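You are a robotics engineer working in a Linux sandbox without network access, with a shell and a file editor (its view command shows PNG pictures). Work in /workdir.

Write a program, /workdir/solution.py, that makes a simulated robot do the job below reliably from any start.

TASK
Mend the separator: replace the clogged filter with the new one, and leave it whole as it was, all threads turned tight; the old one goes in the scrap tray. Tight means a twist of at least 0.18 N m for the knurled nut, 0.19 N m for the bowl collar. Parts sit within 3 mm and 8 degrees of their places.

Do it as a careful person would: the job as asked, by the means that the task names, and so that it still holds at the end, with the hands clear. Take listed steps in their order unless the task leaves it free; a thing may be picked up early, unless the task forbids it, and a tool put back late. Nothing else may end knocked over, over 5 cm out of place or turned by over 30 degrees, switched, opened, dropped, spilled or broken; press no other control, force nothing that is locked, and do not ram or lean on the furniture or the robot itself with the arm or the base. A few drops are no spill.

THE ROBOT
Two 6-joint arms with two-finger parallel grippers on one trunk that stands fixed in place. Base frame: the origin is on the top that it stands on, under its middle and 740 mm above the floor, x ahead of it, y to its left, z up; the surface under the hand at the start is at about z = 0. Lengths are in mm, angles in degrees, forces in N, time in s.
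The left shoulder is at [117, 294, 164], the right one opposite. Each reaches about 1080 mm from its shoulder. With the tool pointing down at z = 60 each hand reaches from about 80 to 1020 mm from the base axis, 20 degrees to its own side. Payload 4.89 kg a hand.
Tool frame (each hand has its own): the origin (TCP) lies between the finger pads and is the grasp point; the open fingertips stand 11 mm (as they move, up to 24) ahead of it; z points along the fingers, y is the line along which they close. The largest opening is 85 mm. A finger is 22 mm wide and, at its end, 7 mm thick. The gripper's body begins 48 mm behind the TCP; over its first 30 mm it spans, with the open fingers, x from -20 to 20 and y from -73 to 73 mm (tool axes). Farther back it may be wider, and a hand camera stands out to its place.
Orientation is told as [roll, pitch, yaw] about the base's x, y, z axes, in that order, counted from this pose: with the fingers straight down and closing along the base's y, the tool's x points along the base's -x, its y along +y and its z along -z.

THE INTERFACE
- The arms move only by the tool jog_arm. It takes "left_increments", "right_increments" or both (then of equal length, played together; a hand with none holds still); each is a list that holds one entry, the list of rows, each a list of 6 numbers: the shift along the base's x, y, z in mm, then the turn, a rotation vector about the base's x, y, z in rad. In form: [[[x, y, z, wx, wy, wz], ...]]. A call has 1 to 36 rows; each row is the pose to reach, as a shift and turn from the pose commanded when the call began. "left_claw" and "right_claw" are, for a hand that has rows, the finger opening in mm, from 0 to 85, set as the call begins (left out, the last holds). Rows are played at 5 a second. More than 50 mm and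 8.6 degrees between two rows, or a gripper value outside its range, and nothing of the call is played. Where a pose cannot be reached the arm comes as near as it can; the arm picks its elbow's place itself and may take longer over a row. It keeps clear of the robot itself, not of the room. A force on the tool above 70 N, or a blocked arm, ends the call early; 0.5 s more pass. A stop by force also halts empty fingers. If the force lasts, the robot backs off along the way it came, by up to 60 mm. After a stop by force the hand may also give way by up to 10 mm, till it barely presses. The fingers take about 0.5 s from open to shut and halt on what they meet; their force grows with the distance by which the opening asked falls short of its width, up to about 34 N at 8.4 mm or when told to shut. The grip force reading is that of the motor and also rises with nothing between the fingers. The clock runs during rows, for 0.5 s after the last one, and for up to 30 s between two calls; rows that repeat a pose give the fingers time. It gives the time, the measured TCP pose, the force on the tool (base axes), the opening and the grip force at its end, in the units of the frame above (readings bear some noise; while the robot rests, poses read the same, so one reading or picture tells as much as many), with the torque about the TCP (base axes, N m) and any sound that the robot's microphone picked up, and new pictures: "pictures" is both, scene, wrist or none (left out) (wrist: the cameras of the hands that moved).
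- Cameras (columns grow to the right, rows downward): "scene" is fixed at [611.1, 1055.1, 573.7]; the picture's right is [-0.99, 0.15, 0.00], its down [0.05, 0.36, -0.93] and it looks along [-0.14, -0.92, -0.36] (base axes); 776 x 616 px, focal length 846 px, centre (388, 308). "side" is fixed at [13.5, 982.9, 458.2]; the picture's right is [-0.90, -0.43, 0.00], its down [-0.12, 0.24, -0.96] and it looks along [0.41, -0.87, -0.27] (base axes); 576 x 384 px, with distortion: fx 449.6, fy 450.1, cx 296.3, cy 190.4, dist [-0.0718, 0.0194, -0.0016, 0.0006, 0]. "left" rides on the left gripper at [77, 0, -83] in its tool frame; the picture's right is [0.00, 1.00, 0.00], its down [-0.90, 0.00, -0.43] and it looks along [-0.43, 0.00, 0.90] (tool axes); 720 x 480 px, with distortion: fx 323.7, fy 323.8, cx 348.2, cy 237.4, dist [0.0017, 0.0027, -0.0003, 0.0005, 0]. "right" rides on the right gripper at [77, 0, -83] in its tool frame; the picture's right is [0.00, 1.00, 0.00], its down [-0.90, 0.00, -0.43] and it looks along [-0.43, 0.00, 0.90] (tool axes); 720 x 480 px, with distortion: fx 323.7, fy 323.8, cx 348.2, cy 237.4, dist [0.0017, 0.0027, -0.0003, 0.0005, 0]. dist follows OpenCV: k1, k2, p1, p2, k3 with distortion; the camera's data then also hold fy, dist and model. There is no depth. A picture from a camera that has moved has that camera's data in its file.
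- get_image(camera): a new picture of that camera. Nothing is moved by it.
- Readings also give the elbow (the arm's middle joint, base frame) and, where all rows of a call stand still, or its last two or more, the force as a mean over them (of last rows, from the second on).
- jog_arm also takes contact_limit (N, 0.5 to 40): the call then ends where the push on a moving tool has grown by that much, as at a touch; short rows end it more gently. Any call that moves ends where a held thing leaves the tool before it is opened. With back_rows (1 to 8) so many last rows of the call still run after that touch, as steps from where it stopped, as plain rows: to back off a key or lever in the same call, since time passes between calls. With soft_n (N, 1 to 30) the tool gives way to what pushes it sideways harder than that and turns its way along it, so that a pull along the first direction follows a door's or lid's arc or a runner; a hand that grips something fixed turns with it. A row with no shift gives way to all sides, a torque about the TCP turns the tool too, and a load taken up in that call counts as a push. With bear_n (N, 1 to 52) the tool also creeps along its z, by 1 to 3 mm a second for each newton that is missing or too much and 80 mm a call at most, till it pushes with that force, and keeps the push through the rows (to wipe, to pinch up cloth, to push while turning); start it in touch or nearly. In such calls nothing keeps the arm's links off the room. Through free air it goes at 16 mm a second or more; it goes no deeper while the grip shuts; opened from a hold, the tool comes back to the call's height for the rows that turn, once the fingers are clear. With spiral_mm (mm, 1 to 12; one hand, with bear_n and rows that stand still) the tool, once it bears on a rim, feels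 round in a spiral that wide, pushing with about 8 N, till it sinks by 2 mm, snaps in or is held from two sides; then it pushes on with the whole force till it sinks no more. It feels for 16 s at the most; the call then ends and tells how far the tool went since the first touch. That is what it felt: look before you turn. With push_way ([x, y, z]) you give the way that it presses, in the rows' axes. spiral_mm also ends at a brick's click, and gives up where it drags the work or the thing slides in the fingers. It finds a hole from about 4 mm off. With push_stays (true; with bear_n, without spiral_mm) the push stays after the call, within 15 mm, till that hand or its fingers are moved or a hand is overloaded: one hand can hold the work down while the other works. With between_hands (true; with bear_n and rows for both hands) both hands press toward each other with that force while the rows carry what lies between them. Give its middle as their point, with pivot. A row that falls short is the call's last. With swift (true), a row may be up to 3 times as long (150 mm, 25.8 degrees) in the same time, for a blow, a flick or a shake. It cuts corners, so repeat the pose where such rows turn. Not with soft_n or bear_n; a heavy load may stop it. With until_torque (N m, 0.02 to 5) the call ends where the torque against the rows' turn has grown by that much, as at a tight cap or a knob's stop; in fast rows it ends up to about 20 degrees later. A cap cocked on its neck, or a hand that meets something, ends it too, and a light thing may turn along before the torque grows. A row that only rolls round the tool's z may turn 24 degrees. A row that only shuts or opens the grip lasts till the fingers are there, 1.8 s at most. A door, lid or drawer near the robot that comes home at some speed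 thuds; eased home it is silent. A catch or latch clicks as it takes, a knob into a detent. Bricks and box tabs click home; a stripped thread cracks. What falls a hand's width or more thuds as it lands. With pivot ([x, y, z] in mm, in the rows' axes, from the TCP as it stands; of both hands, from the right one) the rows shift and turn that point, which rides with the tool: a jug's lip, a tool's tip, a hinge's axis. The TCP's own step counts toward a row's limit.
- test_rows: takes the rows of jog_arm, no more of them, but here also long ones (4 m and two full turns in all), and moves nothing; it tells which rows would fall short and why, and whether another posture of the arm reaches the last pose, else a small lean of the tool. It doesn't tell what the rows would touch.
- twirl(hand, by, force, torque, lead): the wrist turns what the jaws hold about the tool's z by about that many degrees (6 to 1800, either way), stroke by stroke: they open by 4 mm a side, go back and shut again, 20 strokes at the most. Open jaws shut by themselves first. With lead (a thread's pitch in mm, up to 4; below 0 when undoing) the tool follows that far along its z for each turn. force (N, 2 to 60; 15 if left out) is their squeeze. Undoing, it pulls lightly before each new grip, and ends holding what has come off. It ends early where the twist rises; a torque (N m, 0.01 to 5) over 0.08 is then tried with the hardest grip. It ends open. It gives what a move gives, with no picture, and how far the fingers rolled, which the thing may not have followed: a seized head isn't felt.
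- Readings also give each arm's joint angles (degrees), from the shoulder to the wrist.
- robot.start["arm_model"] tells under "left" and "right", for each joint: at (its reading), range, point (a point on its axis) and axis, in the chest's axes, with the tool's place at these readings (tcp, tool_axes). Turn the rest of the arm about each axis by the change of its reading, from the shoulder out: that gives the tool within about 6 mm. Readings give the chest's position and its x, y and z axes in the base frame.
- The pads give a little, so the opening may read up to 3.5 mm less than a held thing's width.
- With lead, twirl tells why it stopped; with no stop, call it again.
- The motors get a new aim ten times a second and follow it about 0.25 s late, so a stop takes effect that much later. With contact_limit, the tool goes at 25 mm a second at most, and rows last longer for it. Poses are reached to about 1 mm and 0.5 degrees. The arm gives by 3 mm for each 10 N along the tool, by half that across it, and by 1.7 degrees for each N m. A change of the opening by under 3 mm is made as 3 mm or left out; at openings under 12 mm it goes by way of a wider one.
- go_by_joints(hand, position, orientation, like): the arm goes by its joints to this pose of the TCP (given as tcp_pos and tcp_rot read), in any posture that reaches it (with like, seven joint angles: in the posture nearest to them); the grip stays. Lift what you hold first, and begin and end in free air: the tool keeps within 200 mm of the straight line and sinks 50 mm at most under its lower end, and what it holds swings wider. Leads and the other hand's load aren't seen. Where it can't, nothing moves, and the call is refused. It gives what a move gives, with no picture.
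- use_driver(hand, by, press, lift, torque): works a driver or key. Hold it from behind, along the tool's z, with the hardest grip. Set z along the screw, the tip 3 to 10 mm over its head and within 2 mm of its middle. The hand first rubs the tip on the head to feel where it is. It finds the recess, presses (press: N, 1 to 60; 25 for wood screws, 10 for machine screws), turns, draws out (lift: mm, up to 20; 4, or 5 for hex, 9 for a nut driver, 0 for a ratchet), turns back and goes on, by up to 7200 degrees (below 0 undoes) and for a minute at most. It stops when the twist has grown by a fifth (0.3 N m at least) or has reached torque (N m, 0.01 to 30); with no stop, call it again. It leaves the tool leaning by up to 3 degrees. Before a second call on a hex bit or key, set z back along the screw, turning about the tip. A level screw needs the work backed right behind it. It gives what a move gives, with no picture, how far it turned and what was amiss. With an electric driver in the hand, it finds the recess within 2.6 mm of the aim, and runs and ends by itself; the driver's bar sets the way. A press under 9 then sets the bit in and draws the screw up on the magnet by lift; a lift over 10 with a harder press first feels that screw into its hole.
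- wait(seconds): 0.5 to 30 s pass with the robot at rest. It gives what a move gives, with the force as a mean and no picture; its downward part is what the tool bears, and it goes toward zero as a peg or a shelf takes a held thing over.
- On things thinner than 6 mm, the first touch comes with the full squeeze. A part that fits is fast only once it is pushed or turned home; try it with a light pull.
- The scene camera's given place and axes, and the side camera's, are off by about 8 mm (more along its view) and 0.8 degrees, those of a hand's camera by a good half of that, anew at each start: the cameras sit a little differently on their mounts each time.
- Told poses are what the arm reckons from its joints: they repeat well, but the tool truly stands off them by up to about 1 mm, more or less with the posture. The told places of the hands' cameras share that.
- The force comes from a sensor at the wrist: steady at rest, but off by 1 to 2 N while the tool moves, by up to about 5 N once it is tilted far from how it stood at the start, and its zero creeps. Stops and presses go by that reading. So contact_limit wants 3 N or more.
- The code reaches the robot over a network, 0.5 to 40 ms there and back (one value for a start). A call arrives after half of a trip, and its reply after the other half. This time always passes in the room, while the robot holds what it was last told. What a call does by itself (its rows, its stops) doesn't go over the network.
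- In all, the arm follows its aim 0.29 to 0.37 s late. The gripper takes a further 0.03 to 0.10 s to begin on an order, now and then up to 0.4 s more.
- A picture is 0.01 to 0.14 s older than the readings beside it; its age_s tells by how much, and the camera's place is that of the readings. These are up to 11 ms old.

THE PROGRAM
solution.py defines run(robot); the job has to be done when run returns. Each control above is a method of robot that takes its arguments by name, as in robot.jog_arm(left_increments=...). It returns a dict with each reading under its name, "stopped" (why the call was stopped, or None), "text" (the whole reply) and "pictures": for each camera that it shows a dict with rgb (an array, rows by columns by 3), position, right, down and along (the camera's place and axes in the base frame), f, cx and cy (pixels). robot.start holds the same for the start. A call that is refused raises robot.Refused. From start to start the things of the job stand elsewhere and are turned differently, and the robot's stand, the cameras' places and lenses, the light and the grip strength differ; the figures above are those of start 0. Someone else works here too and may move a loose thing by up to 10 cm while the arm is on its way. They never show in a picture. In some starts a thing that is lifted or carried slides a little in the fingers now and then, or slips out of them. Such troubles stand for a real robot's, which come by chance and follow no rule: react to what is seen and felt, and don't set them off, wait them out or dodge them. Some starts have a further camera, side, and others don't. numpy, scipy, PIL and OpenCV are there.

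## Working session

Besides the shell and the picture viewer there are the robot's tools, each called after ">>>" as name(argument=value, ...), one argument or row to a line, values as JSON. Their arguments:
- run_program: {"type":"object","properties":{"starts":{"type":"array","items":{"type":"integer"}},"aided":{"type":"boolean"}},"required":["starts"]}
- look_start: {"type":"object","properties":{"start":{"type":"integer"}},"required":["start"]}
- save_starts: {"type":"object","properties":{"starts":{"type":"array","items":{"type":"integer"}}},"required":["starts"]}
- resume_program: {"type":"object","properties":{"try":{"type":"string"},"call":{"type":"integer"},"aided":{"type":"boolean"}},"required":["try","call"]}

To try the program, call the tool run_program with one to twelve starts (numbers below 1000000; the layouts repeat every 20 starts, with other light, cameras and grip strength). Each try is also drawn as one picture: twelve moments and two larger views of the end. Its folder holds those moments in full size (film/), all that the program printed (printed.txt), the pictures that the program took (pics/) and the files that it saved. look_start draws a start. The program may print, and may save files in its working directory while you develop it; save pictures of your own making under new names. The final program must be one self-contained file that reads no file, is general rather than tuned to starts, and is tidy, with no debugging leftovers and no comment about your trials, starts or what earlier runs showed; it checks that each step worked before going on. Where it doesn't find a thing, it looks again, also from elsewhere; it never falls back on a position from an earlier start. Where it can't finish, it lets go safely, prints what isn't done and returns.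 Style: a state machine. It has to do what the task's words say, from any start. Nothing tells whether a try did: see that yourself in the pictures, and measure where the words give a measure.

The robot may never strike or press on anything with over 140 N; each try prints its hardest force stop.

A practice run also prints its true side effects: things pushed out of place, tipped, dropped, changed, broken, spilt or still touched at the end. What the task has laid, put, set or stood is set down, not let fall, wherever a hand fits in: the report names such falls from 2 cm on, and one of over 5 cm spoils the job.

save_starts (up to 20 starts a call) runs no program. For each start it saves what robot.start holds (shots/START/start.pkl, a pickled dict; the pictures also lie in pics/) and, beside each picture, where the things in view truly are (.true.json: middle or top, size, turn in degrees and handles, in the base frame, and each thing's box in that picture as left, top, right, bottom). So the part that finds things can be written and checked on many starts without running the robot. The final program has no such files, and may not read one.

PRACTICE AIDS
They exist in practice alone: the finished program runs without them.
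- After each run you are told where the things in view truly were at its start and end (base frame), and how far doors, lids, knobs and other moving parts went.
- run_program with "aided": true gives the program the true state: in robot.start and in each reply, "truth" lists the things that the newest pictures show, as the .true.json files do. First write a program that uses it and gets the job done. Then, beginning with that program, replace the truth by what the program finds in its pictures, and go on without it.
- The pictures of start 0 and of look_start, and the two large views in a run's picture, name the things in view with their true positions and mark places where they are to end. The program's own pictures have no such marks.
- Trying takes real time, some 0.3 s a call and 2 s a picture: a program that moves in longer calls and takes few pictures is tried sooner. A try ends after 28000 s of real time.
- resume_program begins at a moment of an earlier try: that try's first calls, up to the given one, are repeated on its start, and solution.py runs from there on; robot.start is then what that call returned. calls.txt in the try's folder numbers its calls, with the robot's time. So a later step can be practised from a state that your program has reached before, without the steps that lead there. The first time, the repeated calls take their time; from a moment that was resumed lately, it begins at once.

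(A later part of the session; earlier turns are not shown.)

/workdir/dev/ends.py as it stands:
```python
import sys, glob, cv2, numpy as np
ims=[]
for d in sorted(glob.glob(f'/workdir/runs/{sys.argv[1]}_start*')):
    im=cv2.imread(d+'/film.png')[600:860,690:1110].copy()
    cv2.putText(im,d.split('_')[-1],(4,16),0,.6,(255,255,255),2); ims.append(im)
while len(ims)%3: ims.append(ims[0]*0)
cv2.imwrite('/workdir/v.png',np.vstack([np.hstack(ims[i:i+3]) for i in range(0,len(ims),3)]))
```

View /workdir/v.png

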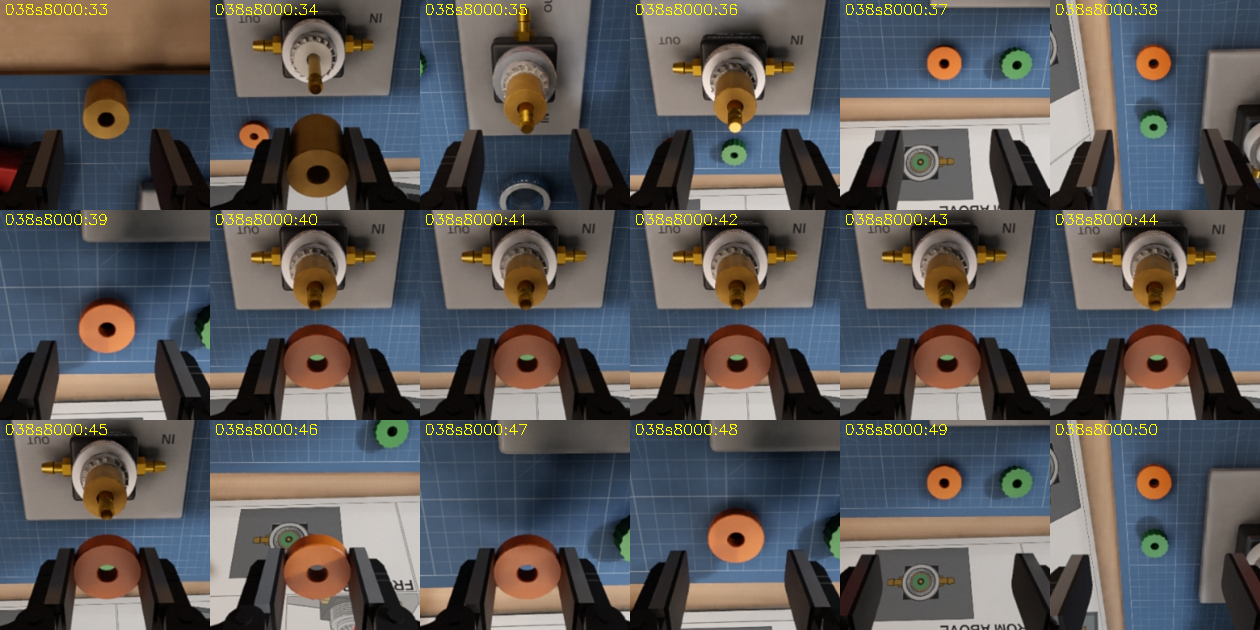

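```bash
cd /workdir && ls && cat mk.sh && wc -l src/* solution.py && python3 dev/ends.py 038 && diff -r src src_037 && echo same
```

```text
__pycache__
data
dev
layouts.txt
m_left.png
m_right.png
m_scene.png
mk.sh
pics
runs
shots
solution.py
solution_026.py.txt
src
src_016
src_019
src_026
src_031
src_037
start0
v.png
v2.png
#!/bin/sh
# mk.sh [d [hookfile]]
cat /workdir/src/*.py > /workdir/solution.py
if [ -n "$1" ]; then
  if [ -n "$2" ]; then sed "/^#HOOKS/r $2" /workdir/dev/debug.py >> /workdir/solution.py; else cat /workdir/dev/debug.py >> /workdir/solution.py; fi
fi
python3 -m py_compile /workdir/solution.py && wc -l /workdir/solution.py
   140 src/a_geometry.py
   306 src/b_vision.py
   153 src/c_places.py
   283 src/d_arm.py
   450 src/e_bench.py
   314 src/f_job.py
  1646 solution.py
  3292 total
same
```

View /workdir/v.png

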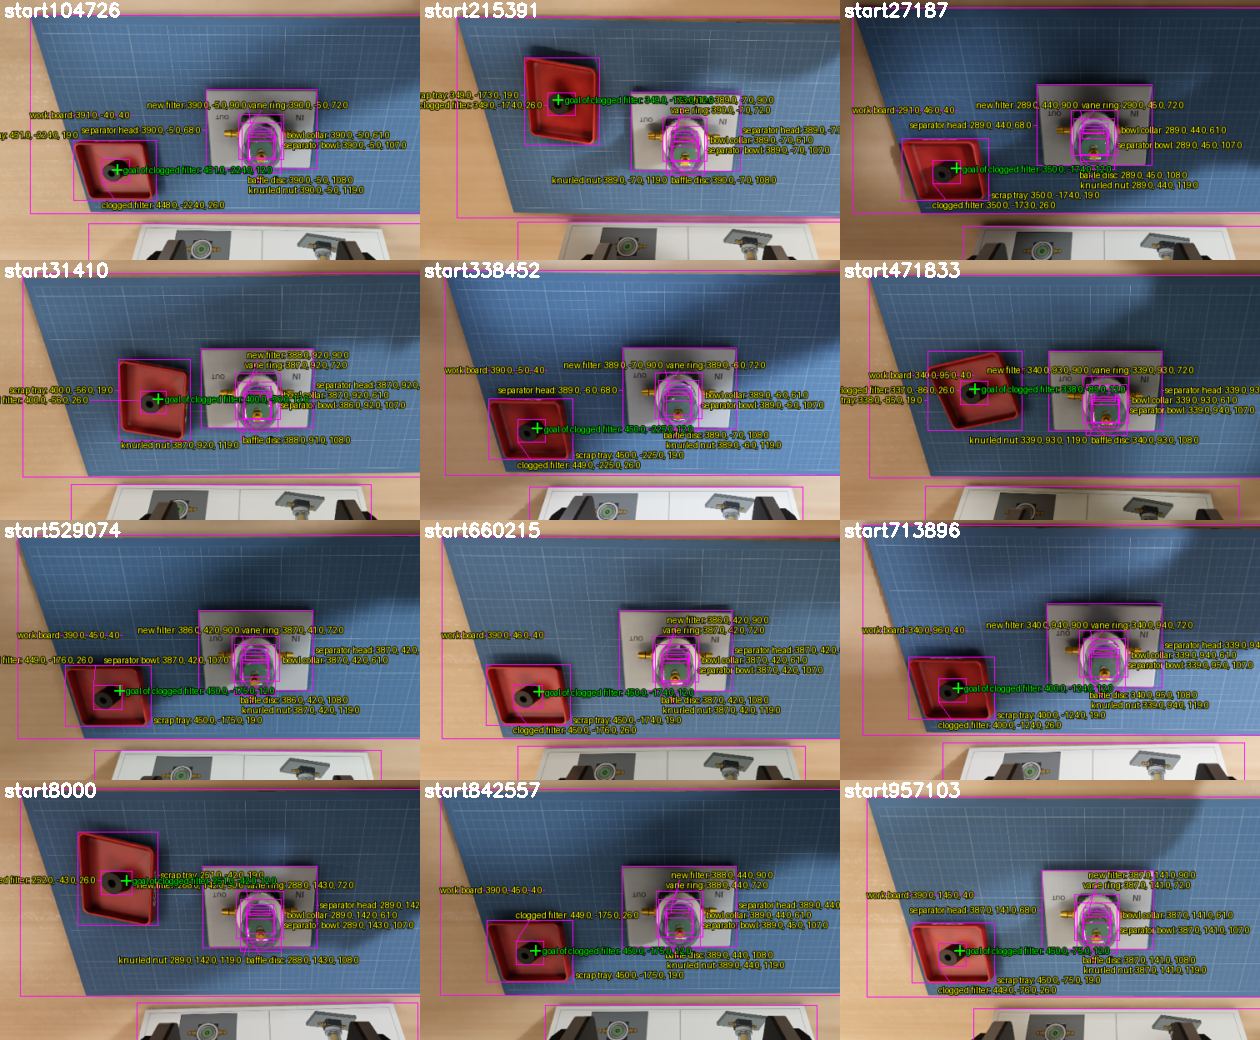

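```bash
cd /workdir && cat src/a_geometry.py src/d_arm.py
```

```text
"""Replace the clogged filter of an airbrush water separator.

The right hand does the work and sees with its own camera; the left one is parked.
The job is a state machine (see Job.STEPS): undo the collar, lift off the bowl with the
collar, take off the nut, the baffle disc and the old filter, and build it up again in
the leaflet's order with the new filter.  Lengths are in mm, angles in degrees.
"""
from collections import Counter
from contextlib import suppress
from dataclasses import dataclass
from itertools import product

import cv2
import numpy as np
from scipy.spatial.transform import Rotation

UP = np.array([0.0, 0.0, 1.0])
TOOL_DOWN = np.diag([-1.0, 1.0, -1.0])

# Heights above the table.
BOARD_Z = 8.0
TRAY_FLOOR_Z = 12.0
PLATE_Z = 22.0
TRAY_RIM_Z = 30.0
STEM_TOP = 127.0


@dataclass(frozen=True)
class Part:
    """A round part.  Its foot is the middle of its underside."""
    name: str
    colour: str
    tiers: tuple            # cylinders (radius, from, to), measured up from the foot
    seat: float = 0.0       # height of the foot in the whole separator
    hole: float = 0.0       # radius of the bore
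    grip: float = 0.0       # height of the TCP over the foot when it is held
    width: float = 0.0      # width between the pads when it is held

    @property
    def height(self):
        return max(t[2] for t in self.tiers)

    @property
    def radius(self):
        return max(t[0] for t in self.tiers)

    @property
    def middle(self):
        """Height of the middle of what the camera sees of it."""
        return (self.tiers[0][1] + self.height) / 2


OLD = Part("clogged filter", "soot", ((12.8, 1.0, 28.0),), 76.0, 4.3, 31.0, 26.0)
NEW = Part("new filter", "bronze", ((12.8, 1.0, 28.0),), 76.0, 4.3, 31.0, 26.0)
BAFFLE = Part("baffle disc", "orange", ((15.2, 1.0, 9.0),), 104.0, 4.4, 25.0, 30.5)
NUT = Part("knurled nut", "green", ((13.1, 0.7, 12.3),), 113.0, 4.2, 25.0, 26.6)
# The bowl is clear.  What the camera sees of it is the brass drain, and the collar that goes with it.
BOWL = Part("bowl", "brass", ((4.9, 78.5, 84.0), (2.9, 84.0, 91.0)), 62.5, 0.0, 56.0, 42.0)
COLLAR = Part("bowl collar", "silver", ((28.2, 0.0, 18.5),))
BOWL_BODY = ((28.5, 0.0, 19.0), (21.5, 19.0, 48.0), (21.5, 48.0, 78.5), (5.0, 78.5, 91.0))
BOWL_SHOULDER = (59.0, 82.0)    # between these heights a lying bowl is gripped
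STEM = Part("stem", "brass", ((3.8, 76.0, 125.4), (3.05, 125.4, STEM_TOP)))
BARBS = Part("hose barbs", "brass", ((6.5, -52.0, -26.0), (6.5, 26.0, 52.0)), 35.0)
HEAD_TIERS = ((23.7, 51.0, 60.0), (13.4, 75.0, 76.0))
HEAD_BLOCKS = (((53.5, 53.5), 50.0), ((14.0, 68.0), 41.0), ((10.5, 104.0), 40.0))      # the body and its hose barbs


def with_collar(height):
    """The bowl with its collar, which slides on it, at a height over its foot."""
    return Part(BOWL.name, BOWL.colour, ((28.2, height, height + 18.5), *BOWL.tiers), hole=21.8)


def unit(v):
    v = np.asarray(v, float)
    return v / np.maximum(np.linalg.norm(v, axis=-1, keepdims=True), 1e-9)


def turn(rotvec):
    return Rotation.from_rotvec(rotvec).as_matrix()


def tool_axes(angles):
    """The tool's axes, as columns, for [roll, pitch, yaw]."""
    return Rotation.from_euler("xyz", angles, degrees=True).as_matrix() @ TOOL_DOWN


def tool_angles(axes):
    """[roll, pitch, yaw] for the tool's axes, with the yaw in the wrist's range."""
    m = axes @ TOOL_DOWN
    roll, pitch, yaw = np.degrees(np.arctan2([m[2, 1], -m[2, 0], m[1, 0]], [m[2, 2], np.hypot(*m[2, 1:]), m[0, 0]]))
    return np.array([roll, pitch, (yaw + 135) % 360 - 135])


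def upright(xy, z, yaw=0.0):
    """A tool pose with the fingers straight down."""
    return np.array([xy[0], xy[1], z, 0.0, 0.0, yaw])


def heading(yaw):
    return np.array([np.cos(np.radians(yaw)), np.sin(np.radians(yaw))])


def at(xy, z):
    return np.array([xy[0], xy[1], z], float)


def apart(a, b):
    return float(np.hypot(a[0] - b[0], a[1] - b[1]))


def across(axis):
    """Two unit vectors square to `axis` and to each other."""
    first = unit(np.cross(axis, np.eye(3)[np.argmin(np.abs(axis))]))
    return first, np.cross(axis, first)


@dataclass
class Pose:
    foot: np.ndarray
    axis: np.ndarray
    support: float = 0.0    # share of the outline that edges in the pictures bear out
    collar: float = 0.0     # of the bowl: how far its collar has slid up it

    @property
    def tilt(self):
        return float(np.degrees(np.arccos(np.clip(self.axis[2], -1, 1))))

    def point(self, height):
        return self.foot + height * self.axis

    def flipped(self, part):
        """The same place for a part that is alike at both ends."""
        return Pose(self.point(part.height), -self.axis, self.support)

    def base(self, part):
        """The point under a part's middle, level with its lowest edge."""
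        lowest = min(self.foot[2], self.point(part.height)[2]) - part.width / 2 * np.sin(np.radians(self.tilt))
        return at(self.point(part.height / 2), lowest)




# ------------------------------------------------------------------------------- arm

class Trouble(Exception):
    """A step cannot be finished."""


class Dropped(Exception):
    """What the hand held has left it."""


class Arm:
    """One arm.  A pose is [x, y, z, roll, pitch, yaw]; the yaw is not wrapped."""

    def __init__(self, robot, side):
        self.robot, self.side, self.reply = robot, side, robot.start
        self.aim = self.measured(0.0)
        self.holding = False
        self.tare = self.force[2]

    def read(self, name):
        return np.array(self.reply[f"{self.side}_{name}"], float)

    def measured(self, near_yaw=None):
        pose = np.r_[self.read("tcp_pos"), self.read("tcp_rot")]
        near_yaw = self.aim[5] if near_yaw is None else near_yaw
        pose[5] = near_yaw + (pose[5] - near_yaw + 180) % 360 - 180
        return pose

    @property
    def opening(self):
        return float(self.read("grip_width"))

    @property
    def force(self):
        return self.read("mean force" if f"{self.side}_mean force" in self.reply else "ft_force")

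    @property
    def load(self):
        """How much harder the tool is pulled down than when it was last free, N."""
        return self.tare - self.force[2]

    def rows(self, poses):
        back = tool_axes(self.aim[3:]).T
        rows = [[*(p[:3] - self.aim[:3]), *Rotation.from_matrix(tool_axes(p[3:]) @ back).as_rotvec()] for p in poses]
        return {f"{self.side}_increments": [np.array(rows).tolist()]}

    def play(self, poses, claw=None, **options):
        """Go through the poses.  False if the arm was stopped on the way."""
        if claw is not None:
            options[f"{self.side}_claw"] = float(claw)
        for first in range(0, len(poses), 36):
            part = poses[first:first + 36]
            self.reply = self.robot.jog_arm(**self.rows(part), **options)
            reached = self.measured((self.aim[5] + part[-1][5]) / 2)
            stopped = bool(self.reply["stopped"])
            short = "out of reach" in self.reply["text"] and np.abs(reached - part[-1]).max() > 4
            self.aim = reached if stopped or short else part[-1].copy()
            if self.holding and (self.opening < 5 or "left the" in (self.reply["stopped"] or "")):
                raise Dropped("the part has slipped from the fingers")
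            if stopped:
                return False
            if short:
                raise Trouble(f"the {self.side} arm cannot reach a pose")
        return True

    def line(self, goals, step=40.0, angle=8.0):
        """Poses on straight lines through the goals."""
        poses, start = [], self.aim
        for goal in goals:
            change = goal - start
            count = int(np.ceil(max(np.linalg.norm(change[:3]) / step, np.abs(change[3:]).sum() / angle, 1e-3)))
            poses += [start + change * (k + 1) / count for k in range(count)] + [goal]
            start = goal
        return poses

    def move(self, *goals, step=40.0, **options):
        if not self.play(self.line(goals, step), **options):
            raise Trouble(f"the {self.side} arm was stopped: {self.reply['stopped']}")

    def feel(self, goal, limit=4.0, step=2.0):
        """Go slowly to a pose.  True if something was touched on the way."""
        return not self.play(self.line([goal], step), contact_limit=limit)

    def rest(self, **options):
        self.play([self.aim] * 3, **options)

    def open_fingers(self, opening):
        self.holding = False
        self.rest(claw=min(opening, 85.0))
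        self.tare = self.force[2]

    def shut_fingers(self, width):
        """True if the fingers have shut on something of that width."""
        self.rest(claw=0.0)
        return abs(self.opening - width) < 3

    def can_reach(self, goals):
        poses = self.line(goals, 150.0, 60.0)
        return "every row is in reach" in self.robot.test_rows(**self.rows(poses))["text"]

    def picture(self):
        """A picture at rest in free air; later moves count from where the tool truly is."""
        self.rest(pictures="wrist")
        self.aim, self.tare = self.measured(), self.force[2]
        return self.reply["pictures"][self.side]

    def twist_at(self, pose, hub):
        """Step to a pose and read the torque on the tool about the upright through `hub`, N m."""
        self.play([pose] * 3)
        lever = self.read("tcp_pos") - at(hub, 0)
        return float(self.read("torque")[2] + np.cross(lever, self.force)[2] / 1000)


def backed(pose, distance):
    """A tool pose drawn back along the fingers."""
    return pose - np.r_[distance * tool_axes(pose[3:])[:, 2], 0.0, 0.0, 0.0]


def raised(pose, height):
    return pose + np.array([0.0, 0.0, height, 0.0, 0.0, 0.0])


def at_least(pose, z):
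    return raised(pose, max(0.0, z - pose[2]))


# ------------------------------------------------------------------- grips and room

SLACK = 15.0            # the open fingers stand this much wider than a part
PAD = 14.0              # the middle of the pads' hold lies this far ahead of the TCP
PITCHES = (-48.0, 58.0)  # between these the wrist stays off the table
CROSSWISE = 65.0        # a part held at this lean or more cannot be stood up


def fingertips(opening):
    """The corners of the fingertips in tool axes."""
    ahead = 24 - 13 * (opening / 85) ** 2
    return np.array([(x, y * (opening / 2 + 7), ahead) for x in (-11, 11) for y in (-1, 1)])


def hand_spheres(opening):
    """The hand as spheres (x, y, z, radius) in tool axes; the first 24 are the pads."""
    half, ahead = opening / 2, fingertips(opening)[0, 2]
    sides = [(x, half + 3.5, ahead - back, 3.5) for x in (-7.5, 0, 7.5) for back in (3.5, 10, 17, 25)]
    sides += [(0, half + 12, -14, 12), (0, half + 15, -38, 15), (0, 28 + 0.6 * half, -62, 20)]
    body = [(0, 0, -68, 20), (0, 0, -102, 40), (0, 0, -145, 46), (0, 0, -190, 50), (0, 0, -242, 60),
            (77, 0, -83, 26), (52, 0, -112, 20), (-44, 0, -112, 27)]
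    return np.array([(x, sign * y, z, r) for x, y, z, r in sides for sign in (1, -1)] + body, float)


def slab(xy, yaw, size, top):
    return (xy[0], xy[1], yaw, size[0] / 2, size[1] / 2, 0.0, top)


def post(xy, radius, top):
    return (xy[0], xy[1], 0.0, 0.0, 0.0, radius, top)


def posts_of(part, pose):
    """Posts that stand for a part, however it lies."""
    lean = np.sin(np.radians(pose.tilt))
    ends = [(pose.point(height), radius) for radius, *heights in (BOWL_BODY if part is BOWL else part.tiers)
            for height in heights]
    return [post(point, radius, point[2] + radius * lean) for point, radius in ends]


def distances(points, solids):
    """From each point to each upright solid (x, y, yaw, half length, half width, rounding, top)."""
    dx, dy = points[:, :1] - solids[:, 0], points[:, 1:2] - solids[:, 1]
    cos, sin = heading(solids[:, 2])
    beside = np.hypot(np.maximum(np.abs(dx * cos + dy * sin) - solids[:, 3], 0),
                      np.maximum(np.abs(dy * cos - dx * sin) - solids[:, 4], 0)) - solids[:, 5]
    return np.hypot(np.maximum(beside, 0), np.maximum(points[:, 2:] - solids[:, 6], 0))


def clearance(pose, opening, solids):
    """The least gap between the hand and the solids, leaving out a floor just under the pads."""
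    axes, spheres = tool_axes(pose[3:]), hand_spheres(opening)
    gaps = distances(pose[:3] + spheres[:, :3] @ axes.T, solids) - spheres[:, 3:]
    gaps[:24, solids[:, 6] < pose[2] + (fingertips(opening) @ axes[2]).min() - 0.5] = np.inf
    return float(gaps.min())


@dataclass
class Reach:
    """A tool pose to choose from."""
    tool: np.ndarray
    opening: float
    cost: float             # worth so many mm of room
    width: float = 0.0      # of what it grips


def holds(part, pose):
    """Ways for the pads to meet a loose part, as (point, closing direction, finger direction, width, cost):
    along its axis, aslant, across it, or by its end faces."""
    lies = pose.tilt > 50
    ends = [pose, pose.flipped(part)] if lies and part is not BOWL else [pose]
    level = unit(np.cross(UP, pose.axis)) if pose.tilt > 1 else np.array([0.0, 1.0, 0.0])
    for end in ends:
        middle, upper = end.point(part.height / 2), end.point(part.grip - PAD)
        if lies and part is BOWL:
            middle = upper = end.point(np.clip(pose.collar + COLLAR.height + 17, *BOWL_SHOULDER))
        for spin, lean in product(range(0, 360, 15), (0, 15, -15, 30, -30, -40, 50, 56, 90)):
            closing = turn(np.radians(spin) * end.axis) @ level
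            along = turn(np.radians(lean) * closing) @ -end.axis
            yield middle if lean == 90 else upper, closing, along, part.width, abs(lean) / 4
        for swing in (0, 20, -20) if len(ends) == 2 else ():
            along = turn(np.radians(swing) * end.axis) @ np.cross(end.axis, unit(np.cross(end.axis, UP)))
            yield middle, end.axis, along, part.height, 30 + abs(swing) / 10


def grasps(part, pose):
    """The tool poses for these holds, with the fingertips clear of the floor; for tight places also
    with a narrower opening, a higher grip or one near the edge of the pads."""
    floor, top = pose.base(part)[2], max(solid[-1] for solid in posts_of(part, pose))
    variants = list(product((SLACK, 7.0), (0.0, 5.0, 11.0) if top - floor > 27 else (0.0, 2.5), (0.0, 6.0, -6.0)))
    for point, closing, along, width, cost in holds(part, pose):
        axes = np.array([np.cross(closing, along), closing, along]).T
        roll, pitch, yaw = tool_angles(axes)
        if abs(roll) < 35 and PITCHES[0] < pitch < PITCHES[1]:
            lowest = floor + 1.5 - (fingertips(width) @ axes[2]).min()
            for slack, higher, aside in variants:
                x, y, z = point - PAD * along + aside * axes[:, 0]
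                tool = np.array([x, y, max(z, lowest) + higher, roll, pitch, yaw])
                cramped = 0.8 * (SLACK - slack) + 3.5 * np.sqrt(higher) + 1.4 * abs(aside)
                yield Reach(tool, width + slack, cost + abs(roll) / 8 + abs(yaw) / 200 + cramped, width)


def lean_of(grip):
    """The pitch at which the tool holds a part upright; `grip` is the part's pose in tool axes."""
    return float(np.degrees(np.arctan2(grip.axis[0], -grip.axis[2]))) if abs(grip.axis[1]) < 0.5 else 90.0


def in_base(grip, tool):
    axes = tool_axes(tool[3:])
    return Pose(tool[:3] + axes @ grip.foot, axes @ grip.axis, grip.support)


def in_tool(pose, tool):
    axes = tool_axes(tool[3:])
    return Pose(axes.T @ (pose.foot - tool[:3]), axes.T @ pose.axis, pose.support)


def resting(part, grip, point, yaw):
    """The tool pose that rests a held part on a point: standing if the grip allows it, else lying."""
    lean = lean_of(grip)
    tool = np.array([0.0, 0.0, 0.0, 0.0, lean if abs(lean) < CROSSWISE else lean - np.copysign(90, lean), yaw])
    base = in_base(grip, tool).base(part)
    base[2] = min(base[2], (fingertips(part.width) @ tool_axes(tool[3:])[2]).min() - 0.6)
    return tool + np.r_[point - base, 0.0, 0.0, 0.0]


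@dataclass(frozen=True)
class Thread:
    """A threaded part and how the hand turns it."""
    name: str
    pitch: float
    travel: float           # degrees from tight to free
    z: float                # height of the grip's middle when it is tight
    ahead: float            # how far that middle lies ahead of the TCP
    tilt: float             # lean of the fingers
    width: float
    sweep: tuple            # yaws between which a stroke turns
    stride: float           # degrees a row
    needed: float           # N m that count as tight
    goal: float             # N m that it is turned to
    watch: float            # N m that end a brisk stroke
    hard_seat: bool         # whether it has to be eased on to its seat

    def rise(self, undone):
        return self.pitch * float(np.clip(undone, 0, self.travel)) / 360

    def pose(self, hub, yaw, undone):
        """The tool pose on the part when it is undone by that many degrees."""
        return backed(np.r_[at(hub, self.z + self.rise(undone)), 0.0, -self.tilt, yaw], self.ahead)


COLLAR_THREAD = Thread(name="bowl collar", pitch=2.0, travel=1120.0, z=66.5, ahead=10.0, tilt=46.0, width=57.0,
                       sweep=(0.0, 120.0), stride=8.0, needed=0.19, goal=0.45, watch=0.55, hard_seat=True)
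NUT_THREAD = Thread(name="knurled nut", pitch=1.25, travel=2140.0, z=139.5, ahead=0.0, tilt=0.0, width=26.4,
                    sweep=(-90.0, 180.0), stride=15.0, needed=0.18, goal=0.31, watch=0.1, hard_seat=False)
```

```bash
cd /workdir && cat src/e_bench.py
```

```text
# ----------------------------------------------------------------------------- bench

LOOKOUTS = [upright(xy, 400.0, yaw) for xy, yaw in
            (((280, 40), 0), ((380, 60), 0), ((300, -100), 0), ((340, 40), 90), ((340, 40), -90))]
OPEN_AIR = np.array([420.0, -60.0])     # here the right hand is well clear of the robot
YAWS = (0.0, 90.0, -90.0, 45.0, -45.0, 135.0, 180.0)
LEAFLET_FOOT = 166.0    # from the middle of the board
STUCK = 3.5             # N: a lifted part that pulls harder is taking the separator along


def put_height(part):
    """Where a part's foot comes to rest when it is slipped over the stem."""
    return part.seat + (NUT_THREAD.rise(NUT_THREAD.travel) if part is NUT else 0.0)


class Bench:
    """What is known of the table, and how the right hand looks at it and moves things on it."""

    def __init__(self, robot):
        self.arm = Arm(robot, "right")
        self.mount, self.gains = np.zeros(6), np.ones(3)
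        self.board = self.plate = self.tray = None
        self.stack = {part: part.seat for part in (OLD, BAFFLE, NUT, BOWL)}     # on the stem: height of the foot
        self.loose = {}                             # elsewhere: pose when last seen
        self.held = self.grip = None                # the part in the hand, and its pose in tool axes
        self.lost = None                            # a part that has slipped and is not yet found

    @property
    def hub(self):
        """The separator's axis."""
        return self.plate.centre

    # Getting about.

    def floors(self):
        """What things can lie on."""
        return [post(self.hub, 2000, 0.0), slab(self.tray.centre, self.tray.yaw, self.tray.size, TRAY_FLOOR_Z),
                *(slab(box.centre, box.yaw, box.size, box.top) for box in (self.board, self.plate))]

    def floor_at(self, xy):
        floors = np.array(self.floors())
        return floors[distances(at(xy, 0.0)[None], floors)[0] == 0, 6].max()

    def parts(self, but=None):
        """The parts whose places are known, with their poses."""
        stacked = {part: Pose(at(self.hub, z), UP) for part, z in self.stack.items()}
        return [(part, pose) for part, pose in {**stacked, **self.loose}.items() if part is not but]

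    def obstacles(self, but=None):
        """The separator, the tray's walls, the leaflet that leans behind the board, and the parts."""
        hub, tray, board = self.hub, self.tray, self.board
        found = [slab(hub, self.plate.yaw, size, top) for size, top in HEAD_BLOCKS]
        found += [post(hub, 25.5, 68), post(hub, 17, 76), post(hub, 4, STEM_TOP)]
        for quarter in range(4):
            yaw, (length, width) = tray.yaw + 90 * quarter, np.roll(tray.size, quarter)
            found.append(slab(tray.centre + (length / 2 - 2.5) * heading(yaw), yaw, (5, width), tray.top))
        front = max([LEAFLET_FOOT] + [board.ahead(pose.base(part)) + 15 for part, pose in self.loose.items()])
        for z in range(15, 290, 15):
            ahead = front + 20 + (z - 15) / 2.8
            found.append(slab(board.centre + ahead * heading(board.yaw), board.yaw, (40, 520), z))
        return found + [solid for part, pose in self.parts(but) for solid in posts_of(part, pose)]

    def solids(self, but=None):
        """All that the hand has to keep off."""
        return np.array(self.floors() + self.obstacles(but))

    def safe_height(self):
        """The TCP height at which hand and load pass over everything."""
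        tops = [STEM_TOP + (self.lost.height if self.lost else 0.0)]
        tops += [z + part.height for part, z in self.stack.items()]
        tops += [pose.point(part.height)[2] for part, pose in self.loose.items()]
        hang = 24.0
        if self.held:
            aslant = self.held.width / 2 if abs(lean_of(self.grip)) > 8 else 0.0
            hang = max(hang, np.linalg.norm(self.grip.foot) + (12 if self.held is BOWL else 2) + aslant)
        return max(tops) + hang + 10

    def route(self, goal):
        """Up, over and down to a tool pose."""
        here, height = self.arm.aim, self.safe_height()
        if apart(here, goal) < 6 and np.abs(here[3:] - goal[3:]).max() < 6:
            return [goal]
        return [at_least(pose, height) for pose in (here, goal) if pose[2] < height] + [goal]

    def travel(self, goal, **options):
        self.arm.move(*self.route(goal), step=22.0 if self.held else 40.0, **options)

    def rise(self):
        self.arm.move(at_least(self.arm.aim, self.safe_height()), step=20.0)

    def can_visit(self, tool, solids):
        """Whether the hand can get to a tool pose and away again, passing clear of the solids."""
        route, clear, height = self.route(tool), backed(tool, 80), self.safe_height()
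        aloft = [pose for pose in self.arm.line(route, 25.0, 15.0) if pose[2] > height - 1]
        return (all(clearance(pose, 85.0, solids) > 0 for pose in aloft[2:])
                and self.arm.can_reach(route + [clear, at_least(clear, height)]))

    def choose(self, options, but=None, least=0.5):
        """Of tool poses, the best one that is in reach and leaves the open hand room, or None."""
        solids, barred = self.solids(but), []
        rooms = [min(8.0, clearance(o.tool, o.width or o.opening, solids),
                     *(clearance(backed(o.tool, back), o.opening, solids) for back in (0, 25, 50))) for o in options]
        for room, option in sorted(zip(rooms, options), key=lambda pair: pair[1].cost - pair[0]):
            if room >= least and len(barred) < 60 and all(np.abs(option.tool - tool).max() > 13 for tool in barred):
                if self.can_visit(option.tool, solids):
                    return option
                barred.append(option.tool)
        return None

    def look(self, goal=None):
        if goal is not None:
            self.travel(goal)
        return View(self.arm.picture(), self.mount, self.gains)

    def look_over(self, xy, z, yaw=0.0):
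        """A picture from above a place, or from as near to it as the arm can get."""
        goals = [upright(xy + share * (OPEN_AIR - xy), z, yaw) for share in np.linspace(0, 1, 8)]
        return self.look(next((goal for goal in goals if self.arm.can_reach(self.route(goal))), goals[-1]))

    # Finding the separator, the tray and the parts.

    def survey(self):
        """Find the board, the separator's plate and the tray from above.  Gives the picture."""
        for lookout in LOOKOUTS:
            self.arm.move(at_least(self.arm.aim, 300), lookout)
            picture = self.arm.picture()
            self.gains = white_balance(View(picture))
            view = View(picture, self.mount, self.gains)
            board, tray = find_board(view), find_tray(view)
            plate = board and find_plate(view, board)
            if plate and tray:
                self.board, self.plate, self.tray = board, plate, tray
                return view
        raise Trouble("the separator and the scrap tray are not both to be seen")

    def sight_hub(self, view, reach):
        """A pose on the separator's axis: that of the bowl if it is on, else that of the head."""
        if BOWL not in self.stack:
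            return sight_head(view, self.stack, self.hub, reach)
        bowl, nut = (Pose(at(self.hub, self.stack[part]), UP) for part in (BOWL, NUT))
        return sight(view, BOWL, bowl, reach, [(NUT, nut)])

    def calibrate(self):
        """Learn how the camera sits on the hand from views of the drain.  True if they agree."""
        views, sightings = [], []
        for offset, z, yaw in (((0, 0), 270, 0), ((50, -60), 205, 0), ((50, 60), 205, 0), ((0, 0), 190, -90),
                               ((0, 0), 190, 180), ((0, 0), 190, 90), ((0, 0), 190, 0)):
            pose = upright(self.hub + offset, z, yaw)
            view = self.look(pose) if self.arm.can_reach([pose]) else None
            drain = view and self.sight_hub(view, 32)
            if drain:
                views.append(view)
                sightings.append(drain)
                self.plate.centre = sightings[0].foot[:2]
        if len(views) < 5:
            return False
        mount, hub, misses = calibrate(views, sightings)
        if np.sort(misses)[4] > 1.2 or misses[-1] > 1.2:
            return False
        self.mount, self.plate.centre = mount, hub
        return True

    def centre_on_hub(self):
        """Measure the separator's axis anew.  Gives the picture."""
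        aside = 0.0 if self.held is None else 40.0 if self.held is BOWL else 18.0
        for attempt, yaw in enumerate((0, 90, 0, -90, 0)):
            view = self.look(upright(self.hub + aside * heading(yaw), self.safe_height() + 3, yaw))
            found = self.sight_hub(view, 14 if attempt == 0 else 30)
            if found:
                moved, self.plate.centre = apart(found.foot, self.hub), found.foot[:2]
                if moved < 2.5:
                    return view
            elif attempt == 1:
                self.survey()
        raise Trouble("the separator is not to be seen")

    def on_stem(self, part):
        """The pose of a part if two pictures show it on the stem, else None."""
        height = self.safe_height() + 3
        return fit_on_stem([self.look(upright(self.hub, height, yaw)) for yaw in (90, 0)], part, self.hub)

    def is_seated(self, part, height):
        """Look whether a part is on the stem at that height, and keep in mind where it is."""
        pose = self.on_stem(part)
        self.stack.pop(part, None)
        self.loose.pop(part, None)
        seated = pose is not None and abs(pose.foot[2] - height) < 3
        if seated:
            self.stack[part], self.plate.centre = height, pose.foot[:2]
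        elif pose:
            self.loose[part] = pose
        self.lost = None if pose else part
        return seated

    def viewpoint(self, part, point, taken):
        """A tool pose from which the camera has a clear view of a point, well away from the views taken."""
        solids, options = self.solids(part), []
        offsets = (np.zeros(2), -45 * heading(self.board.yaw), 55 * unit(OPEN_AIR - point[:2]))
        for yaw, offset in product(YAWS, offsets):
            tool = upright(point[:2] + offset, max(self.safe_height(), point[2] + 105), yaw)
            eye = tool[:3] + tool_axes(tool[3:]) @ (77, 0, -83)
            if all(np.linalg.norm(eye - view.eye) > 100 for view in taken):
                room = distances(point + np.linspace(0.15, 0.8, 12)[:, None] * (eye - point), solids).min()
                cost = abs(yaw) / 100 + np.linalg.norm(offset) / 15 - min(room, 16.0)
                options.append(Reach(tool, self.arm.opening, cost))
        best = self.choose(options, part)
        return best and best.tool

    def spots(self, views, part, area, levels):
        """Points in an area where pictures may show a loose part, the likeliest first."""
        barbs = Pose(at(self.hub, BARBS.seat), leaning(90, self.plate.yaw + 90))
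        known = [(BARBS, barbs), (STEM, Pose(at(self.hub, 0.0), UP)), *self.parts(part)]
        points, scores = patches(views, part, area & (self.board.ahead(PLAN) < LEAFLET_FOOT + 15), levels, known)
        blocked = ramp(4 - distances(points, np.array(self.obstacles(part))).min(1), 6)
        return points[np.argsort(0.7 * blocked - 0.2 * (self.board.depth(points) > 0) - scores)]

    def make_out(self, part, views, near):
        """The pose of a part that two pictures show near a point, or None."""
        area, poses = np.linalg.norm(PLAN - near[:2], axis=-1) < (80 if part is BOWL else 45), []
        for point in self.spots(views, part, area, near[2] + np.arange(-36, 25, 4))[:3 if part is BOWL else 2]:
            free = fit_bowl(views, point) if part is BOWL else fit_ring(views, part, point)
            middle = free.point(part.middle)
            standing = fit_standing(views, part, at(middle, self.floor_at(middle)))
            poses.append(standing if standing.support > free.support - 0.1 else free)
        poses = [pose for pose in poses if pose.support > 0.5 and merit(views, part, pose) > 0.7]
        return max(poses, key=lambda pose: merit(views, part, pose), default=None)

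    def examine(self, part, near):
        """The pose of a part that is near a point, seen from two sides and if need be a third, or None."""
        views = []
        while len(views) < 3 and (tool := self.viewpoint(part, near, views)) is not None:
            view = self.look(tool)
            for other in views:
                if pose := self.make_out(part, [other, view], near):
                    return pose
            views.append(view)
        return None

    def search(self, part):
        """Yield poses, or None, from ever wider looks for a part."""
        if part in self.loose:
            yield self.examine(part, self.loose[part].point(part.middle))
            del self.loose[part]
        for back, z, spread in ((0, 340, 110), (110, 400, 220)):
            views = [self.look_over(self.hub + (-back, aside), z) for aside in (spread, -spread, 0)]
            self.tray = find_tray(views[-1]) or self.tray
            area = self.board.depth(PLAN) > -200
            points = list(self.spots(views, part, area, np.arange(6, 200 if part is BOWL else 120, 8))[:3])
            if part is BOWL:
                area &= (self.plate.depth(PLAN) < 0) & (self.board.ahead(PLAN) < LEAFLET_FOOT - 20)
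                points[1:1] = self.spots(views, COLLAR, area, np.arange(30, 55, 8))[:1]
            for point in points:
                yield self.examine(part, point)

    def locate(self, part):
        """Find a loose part: where it was last seen, or else anywhere on the table."""
        pose = next(filter(None, self.search(part)), None)
        if pose is None:
            raise Trouble(f"the {part.name} is not to be found")
        self.loose[part], self.lost = pose, None
        return pose

    # Taking.

    def close_on(self, part, pose, width):
        """Shut the fingers on a part that has the given pose.  True if they hold it."""
        opening = self.arm.opening
        if not self.arm.shut_fingers(width):
            self.arm.open_fingers(opening)
            return False
        seen = in_tool(pose, self.arm.measured())
        axis = unit(seen.axis * ([0, 1, 0] if abs(seen.axis[1]) > 0.7 else [1, 0, 1]))
        grip = Pose(seen.point(part.height / 2) * [1, 0, 1] - part.height / 2 * axis, axis)
        self.held, self.grip = part, grip.flipped(part) if axis[2] > 0.5 and part is not BOWL else grip
        self.arm.holding = True
        return True

    def let_go(self):
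        self.arm.open_fingers(self.arm.opening + SLACK)
        self.held = self.grip = None

    def check_grip(self, view):
        """Look whether the held part has slid in the fingers, and if so, how it sits now."""
        if abs(lean_of(self.grip)) > 20:
            return
        tool = self.arm.measured()
        x, y, z = tool_axes(tool[3:]).T
        pose, shape = in_base(self.grip, tool), with_collar(-10) if self.held is BOWL else self.held
        tries = [fit([view], shape, Pose(pose.foot + aside * x + out * z, pose.axis), ((x, 3.0), (y, 0.5), (z, 3.0)),
                     [(y, 6.0)]) for aside in (0, -5, 5) for out in (0, 5, 10)]
        found = max(tries, key=lambda p: merit([view], self.held, p) - 0.01 * np.linalg.norm(p.foot - pose.foot))
        shift, ray = found.point(shape.middle) - pose.point(shape.middle), unit(pose.point(shape.middle) - view.eye)
        slid = np.hypot(np.linalg.norm(np.cross(shift, ray)) / 1.3, shift @ ray / 4.0) > 1
        if found.support > 0.45 and (slid or np.linalg.norm(found.axis - pose.axis) > 0.1):
            seen = in_tool(found, tool)
            self.grip = Pose(seen.foot * [1, 0, 1], unit(seen.axis * [1, 0, 1]))

    def close_in(self, part, pose, grasp):
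        """Feel the last way to a grasp and shut the fingers.  True if they hold the part."""
        start = self.arm.aim
        self.arm.feel(grasp.tool, 6.0, 4.0)
        if np.linalg.norm(self.arm.aim[:3] - grasp.tool[:3]) < 3 and self.close_on(part, pose, grasp.width):
            return True
        self.arm.move(start, step=15.0)
        return False

    def take_off(self, part):
        """Lift the topmost part off the separator.  False if it is still fast on it."""
        if self.held is not part:
            self.centre_on_hub()
            pose = Pose(at(self.hub, self.stack[part]), UP)
            grasp = Reach(upright(self.hub, pose.point(part.grip)[2]), part.width + SLACK, 0.0, part.width)
            self.travel(upright(self.hub, self.safe_height()), claw=grasp.opening)
            if not self.close_in(part, pose, grasp):
                self.is_seated(part, put_height(part))
                raise Trouble(f"the {part.name} cannot be gripped")
        seat = self.arm.aim
        self.arm.play([raised(seat, height) for height in (2, 4, 6, 6, 6, 6)])
        if self.arm.load > STUCK:
            self.arm.play([raised(seat, height) for height in (4, 2, 0)])
            self.let_go()
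            self.rise()
            return False
        del self.stack[part]
        self.rise()
        return True

    def settle_collar(self):
        """Tip a bowl that is held crosswise, so that its collar slides back to the rim."""
        lean, solids = lean_of(self.grip), self.solids()
        for yaw in YAWS:
            tipped = np.r_[self.hub, self.safe_height(), 0.0, np.copysign(60.0, lean), yaw]
            if self.can_visit(tipped, solids):
                self.travel(tipped)
                self.arm.move(upright(self.hub, tipped[2], yaw))
                return

    def pick_up(self, part):
        """Take a loose part from wherever it is."""
        failed, last = [], None
        for _ in range(6):
            pose = self.locate(part)
            fresh = [g for g in grasps(part, pose) if all(np.abs(g.tool[3:] - f.tool[3:]).max() > 20 for f in failed)]
            grasp = self.choose(fresh, part)
            if grasp is None:
                raise Trouble(f"the hand has no room at the {part.name}")
            self.travel(backed(grasp.tool, part.height - part.grip + 45), claw=grasp.opening)
            found = sight(self.look(), part, pose, 12)
            if found is None and (last is None or apart(last.foot, pose.foot) > 3):
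                last = pose
                continue
            grasp.tool[:3] += (found or pose).foot - pose.foot
            if self.close_in(part, found or pose, grasp):
                del self.loose[part]
                self.arm.move(raised(self.arm.aim, 20), step=10.0)
                if part is BOWL and abs(lean_of(self.grip)) >= CROSSWISE:
                    self.settle_collar()
                return
            failed.append(grasp)
        raise Trouble(f"the {part.name} cannot be picked up")

    def fetch(self, part):
        """Get a part into the hand.  False if it is still fast on the separator."""
        if part in self.stack:
            return self.take_off(part)
        if self.held is not part:
            self.pick_up(part)
        return True

    # Placing.

    def held_pose(self):
        return in_base(self.grip, self.arm.measured())

    def lower(self, point, yaw):
        """Rest the held part on a point and let go.  False if it met something higher up."""
        part = self.held
        self.check_grip(self.look(resting(part, self.grip, point + 26 * UP, yaw)))
        if not self.arm.feel(resting(part, self.grip, point + 6 * UP, yaw), 5.0, 4.0):
            self.arm.feel(resting(part, self.grip, point - 10 * UP, yaw), 4.0, 1.5)
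        pose = self.held_pose()
        above = pose.base(part)[2] - point[2]
        if above > (16 if abs(lean_of(self.grip)) > 8 else 11):
            return False
        self.let_go()
        self.loose[part] = Pose(pose.foot - above * UP, pose.axis)
        self.arm.move(backed(self.arm.aim, part.height - part.grip + 45), step=15.0)
        if sight(self.look(), part, self.loose[part], 14) is None:
            self.locate(part)
        return True

    def room_at(self, point, least):
        """The yaw at which the hand can best rest its load on a point, or None."""
        options = [Reach(resting(self.held, self.grip, point, yaw), self.arm.opening + SLACK, abs(yaw) / 100)
                   for yaw in YAWS]
        best = self.choose(options, self.held, least)
        return best and best.tool[5]

    def set_aside(self):
        """Set the held part down on a clear place of the board."""
        part = self.held
        radius, wanted = (29.0, 55.0) if part is BOWL else (part.radius, 32.0)
        grid = PLAN[::4, ::4].reshape(-1, 2)
        grid = np.c_[grid, np.full(len(grid), BOARD_Z)][self.board.depth(grid) > radius + 20]
        solids = self.solids(part)
        solids = solids[solids[:, 6] > BOARD_Z]
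        room = (distances(grid, solids) - 25 * (solids[:, 6] > 90)).min(1) - radius
        liking = np.minimum(room, wanted) - 0.2 * np.linalg.norm(grid[:, :2] - self.hub, axis=1)
        for _ in range(12):
            point = grid[liking.argmax()]
            liking[np.linalg.norm(grid - point, axis=1) < 35] -= 1e3
            yaw = self.room_at(point, 7.0)
            if yaw is None:
                continue
            lookout, facing = (self.hub, 0.0) if part is BOWL else (point[:2] + 45 * heading(yaw), yaw)
            view = self.look_over(lookout, self.safe_height(), facing)      # past the load
            if is_bare(view, self.board, point[:2], radius + 12) and self.lower(point, yaw):
                return
        raise Trouble(f"there is no room for the {part.name}")

    def sink(self, deepest, enough):
        """Feel straight down, again after each touch that lets it on.  True if the foot got low enough."""
        for _ in range(6):
            before = self.held_pose().foot[2]
            self.arm.feel(raised(self.arm.aim, deepest - before), 5.0, 2.0)
            now = self.held_pose().foot[2]
            if now < enough or before - now < 0.7:
                break
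        return now < enough

    def put_on(self):
        """Slip the held part over the stem and let go."""
        part = self.held
        hover = STEM_TOP + (13 if part is BOWL else 3)
        for offset in (0.0, 0.0, 1.3, -1.3, 2.4, -2.4):
            self.check_grip(self.centre_on_hub())
            xy = self.hub + [offset, 0]
            self.arm.move(resting(part, self.grip, at(xy, hover + 3), 0.0), step=15.0)
            self.arm.rest()
            self.arm.aim = self.arm.measured()
            self.arm.move(resting(part, self.grip, at(xy, hover), 0.0))
            if self.sink(put_height(part) - 5, put_height(part) + 2.5):
                self.let_go()
                self.stack[part] = put_height(part)
                self.rise()
                return
            self.rise()
        raise Trouble(f"the {part.name} does not go on")
```

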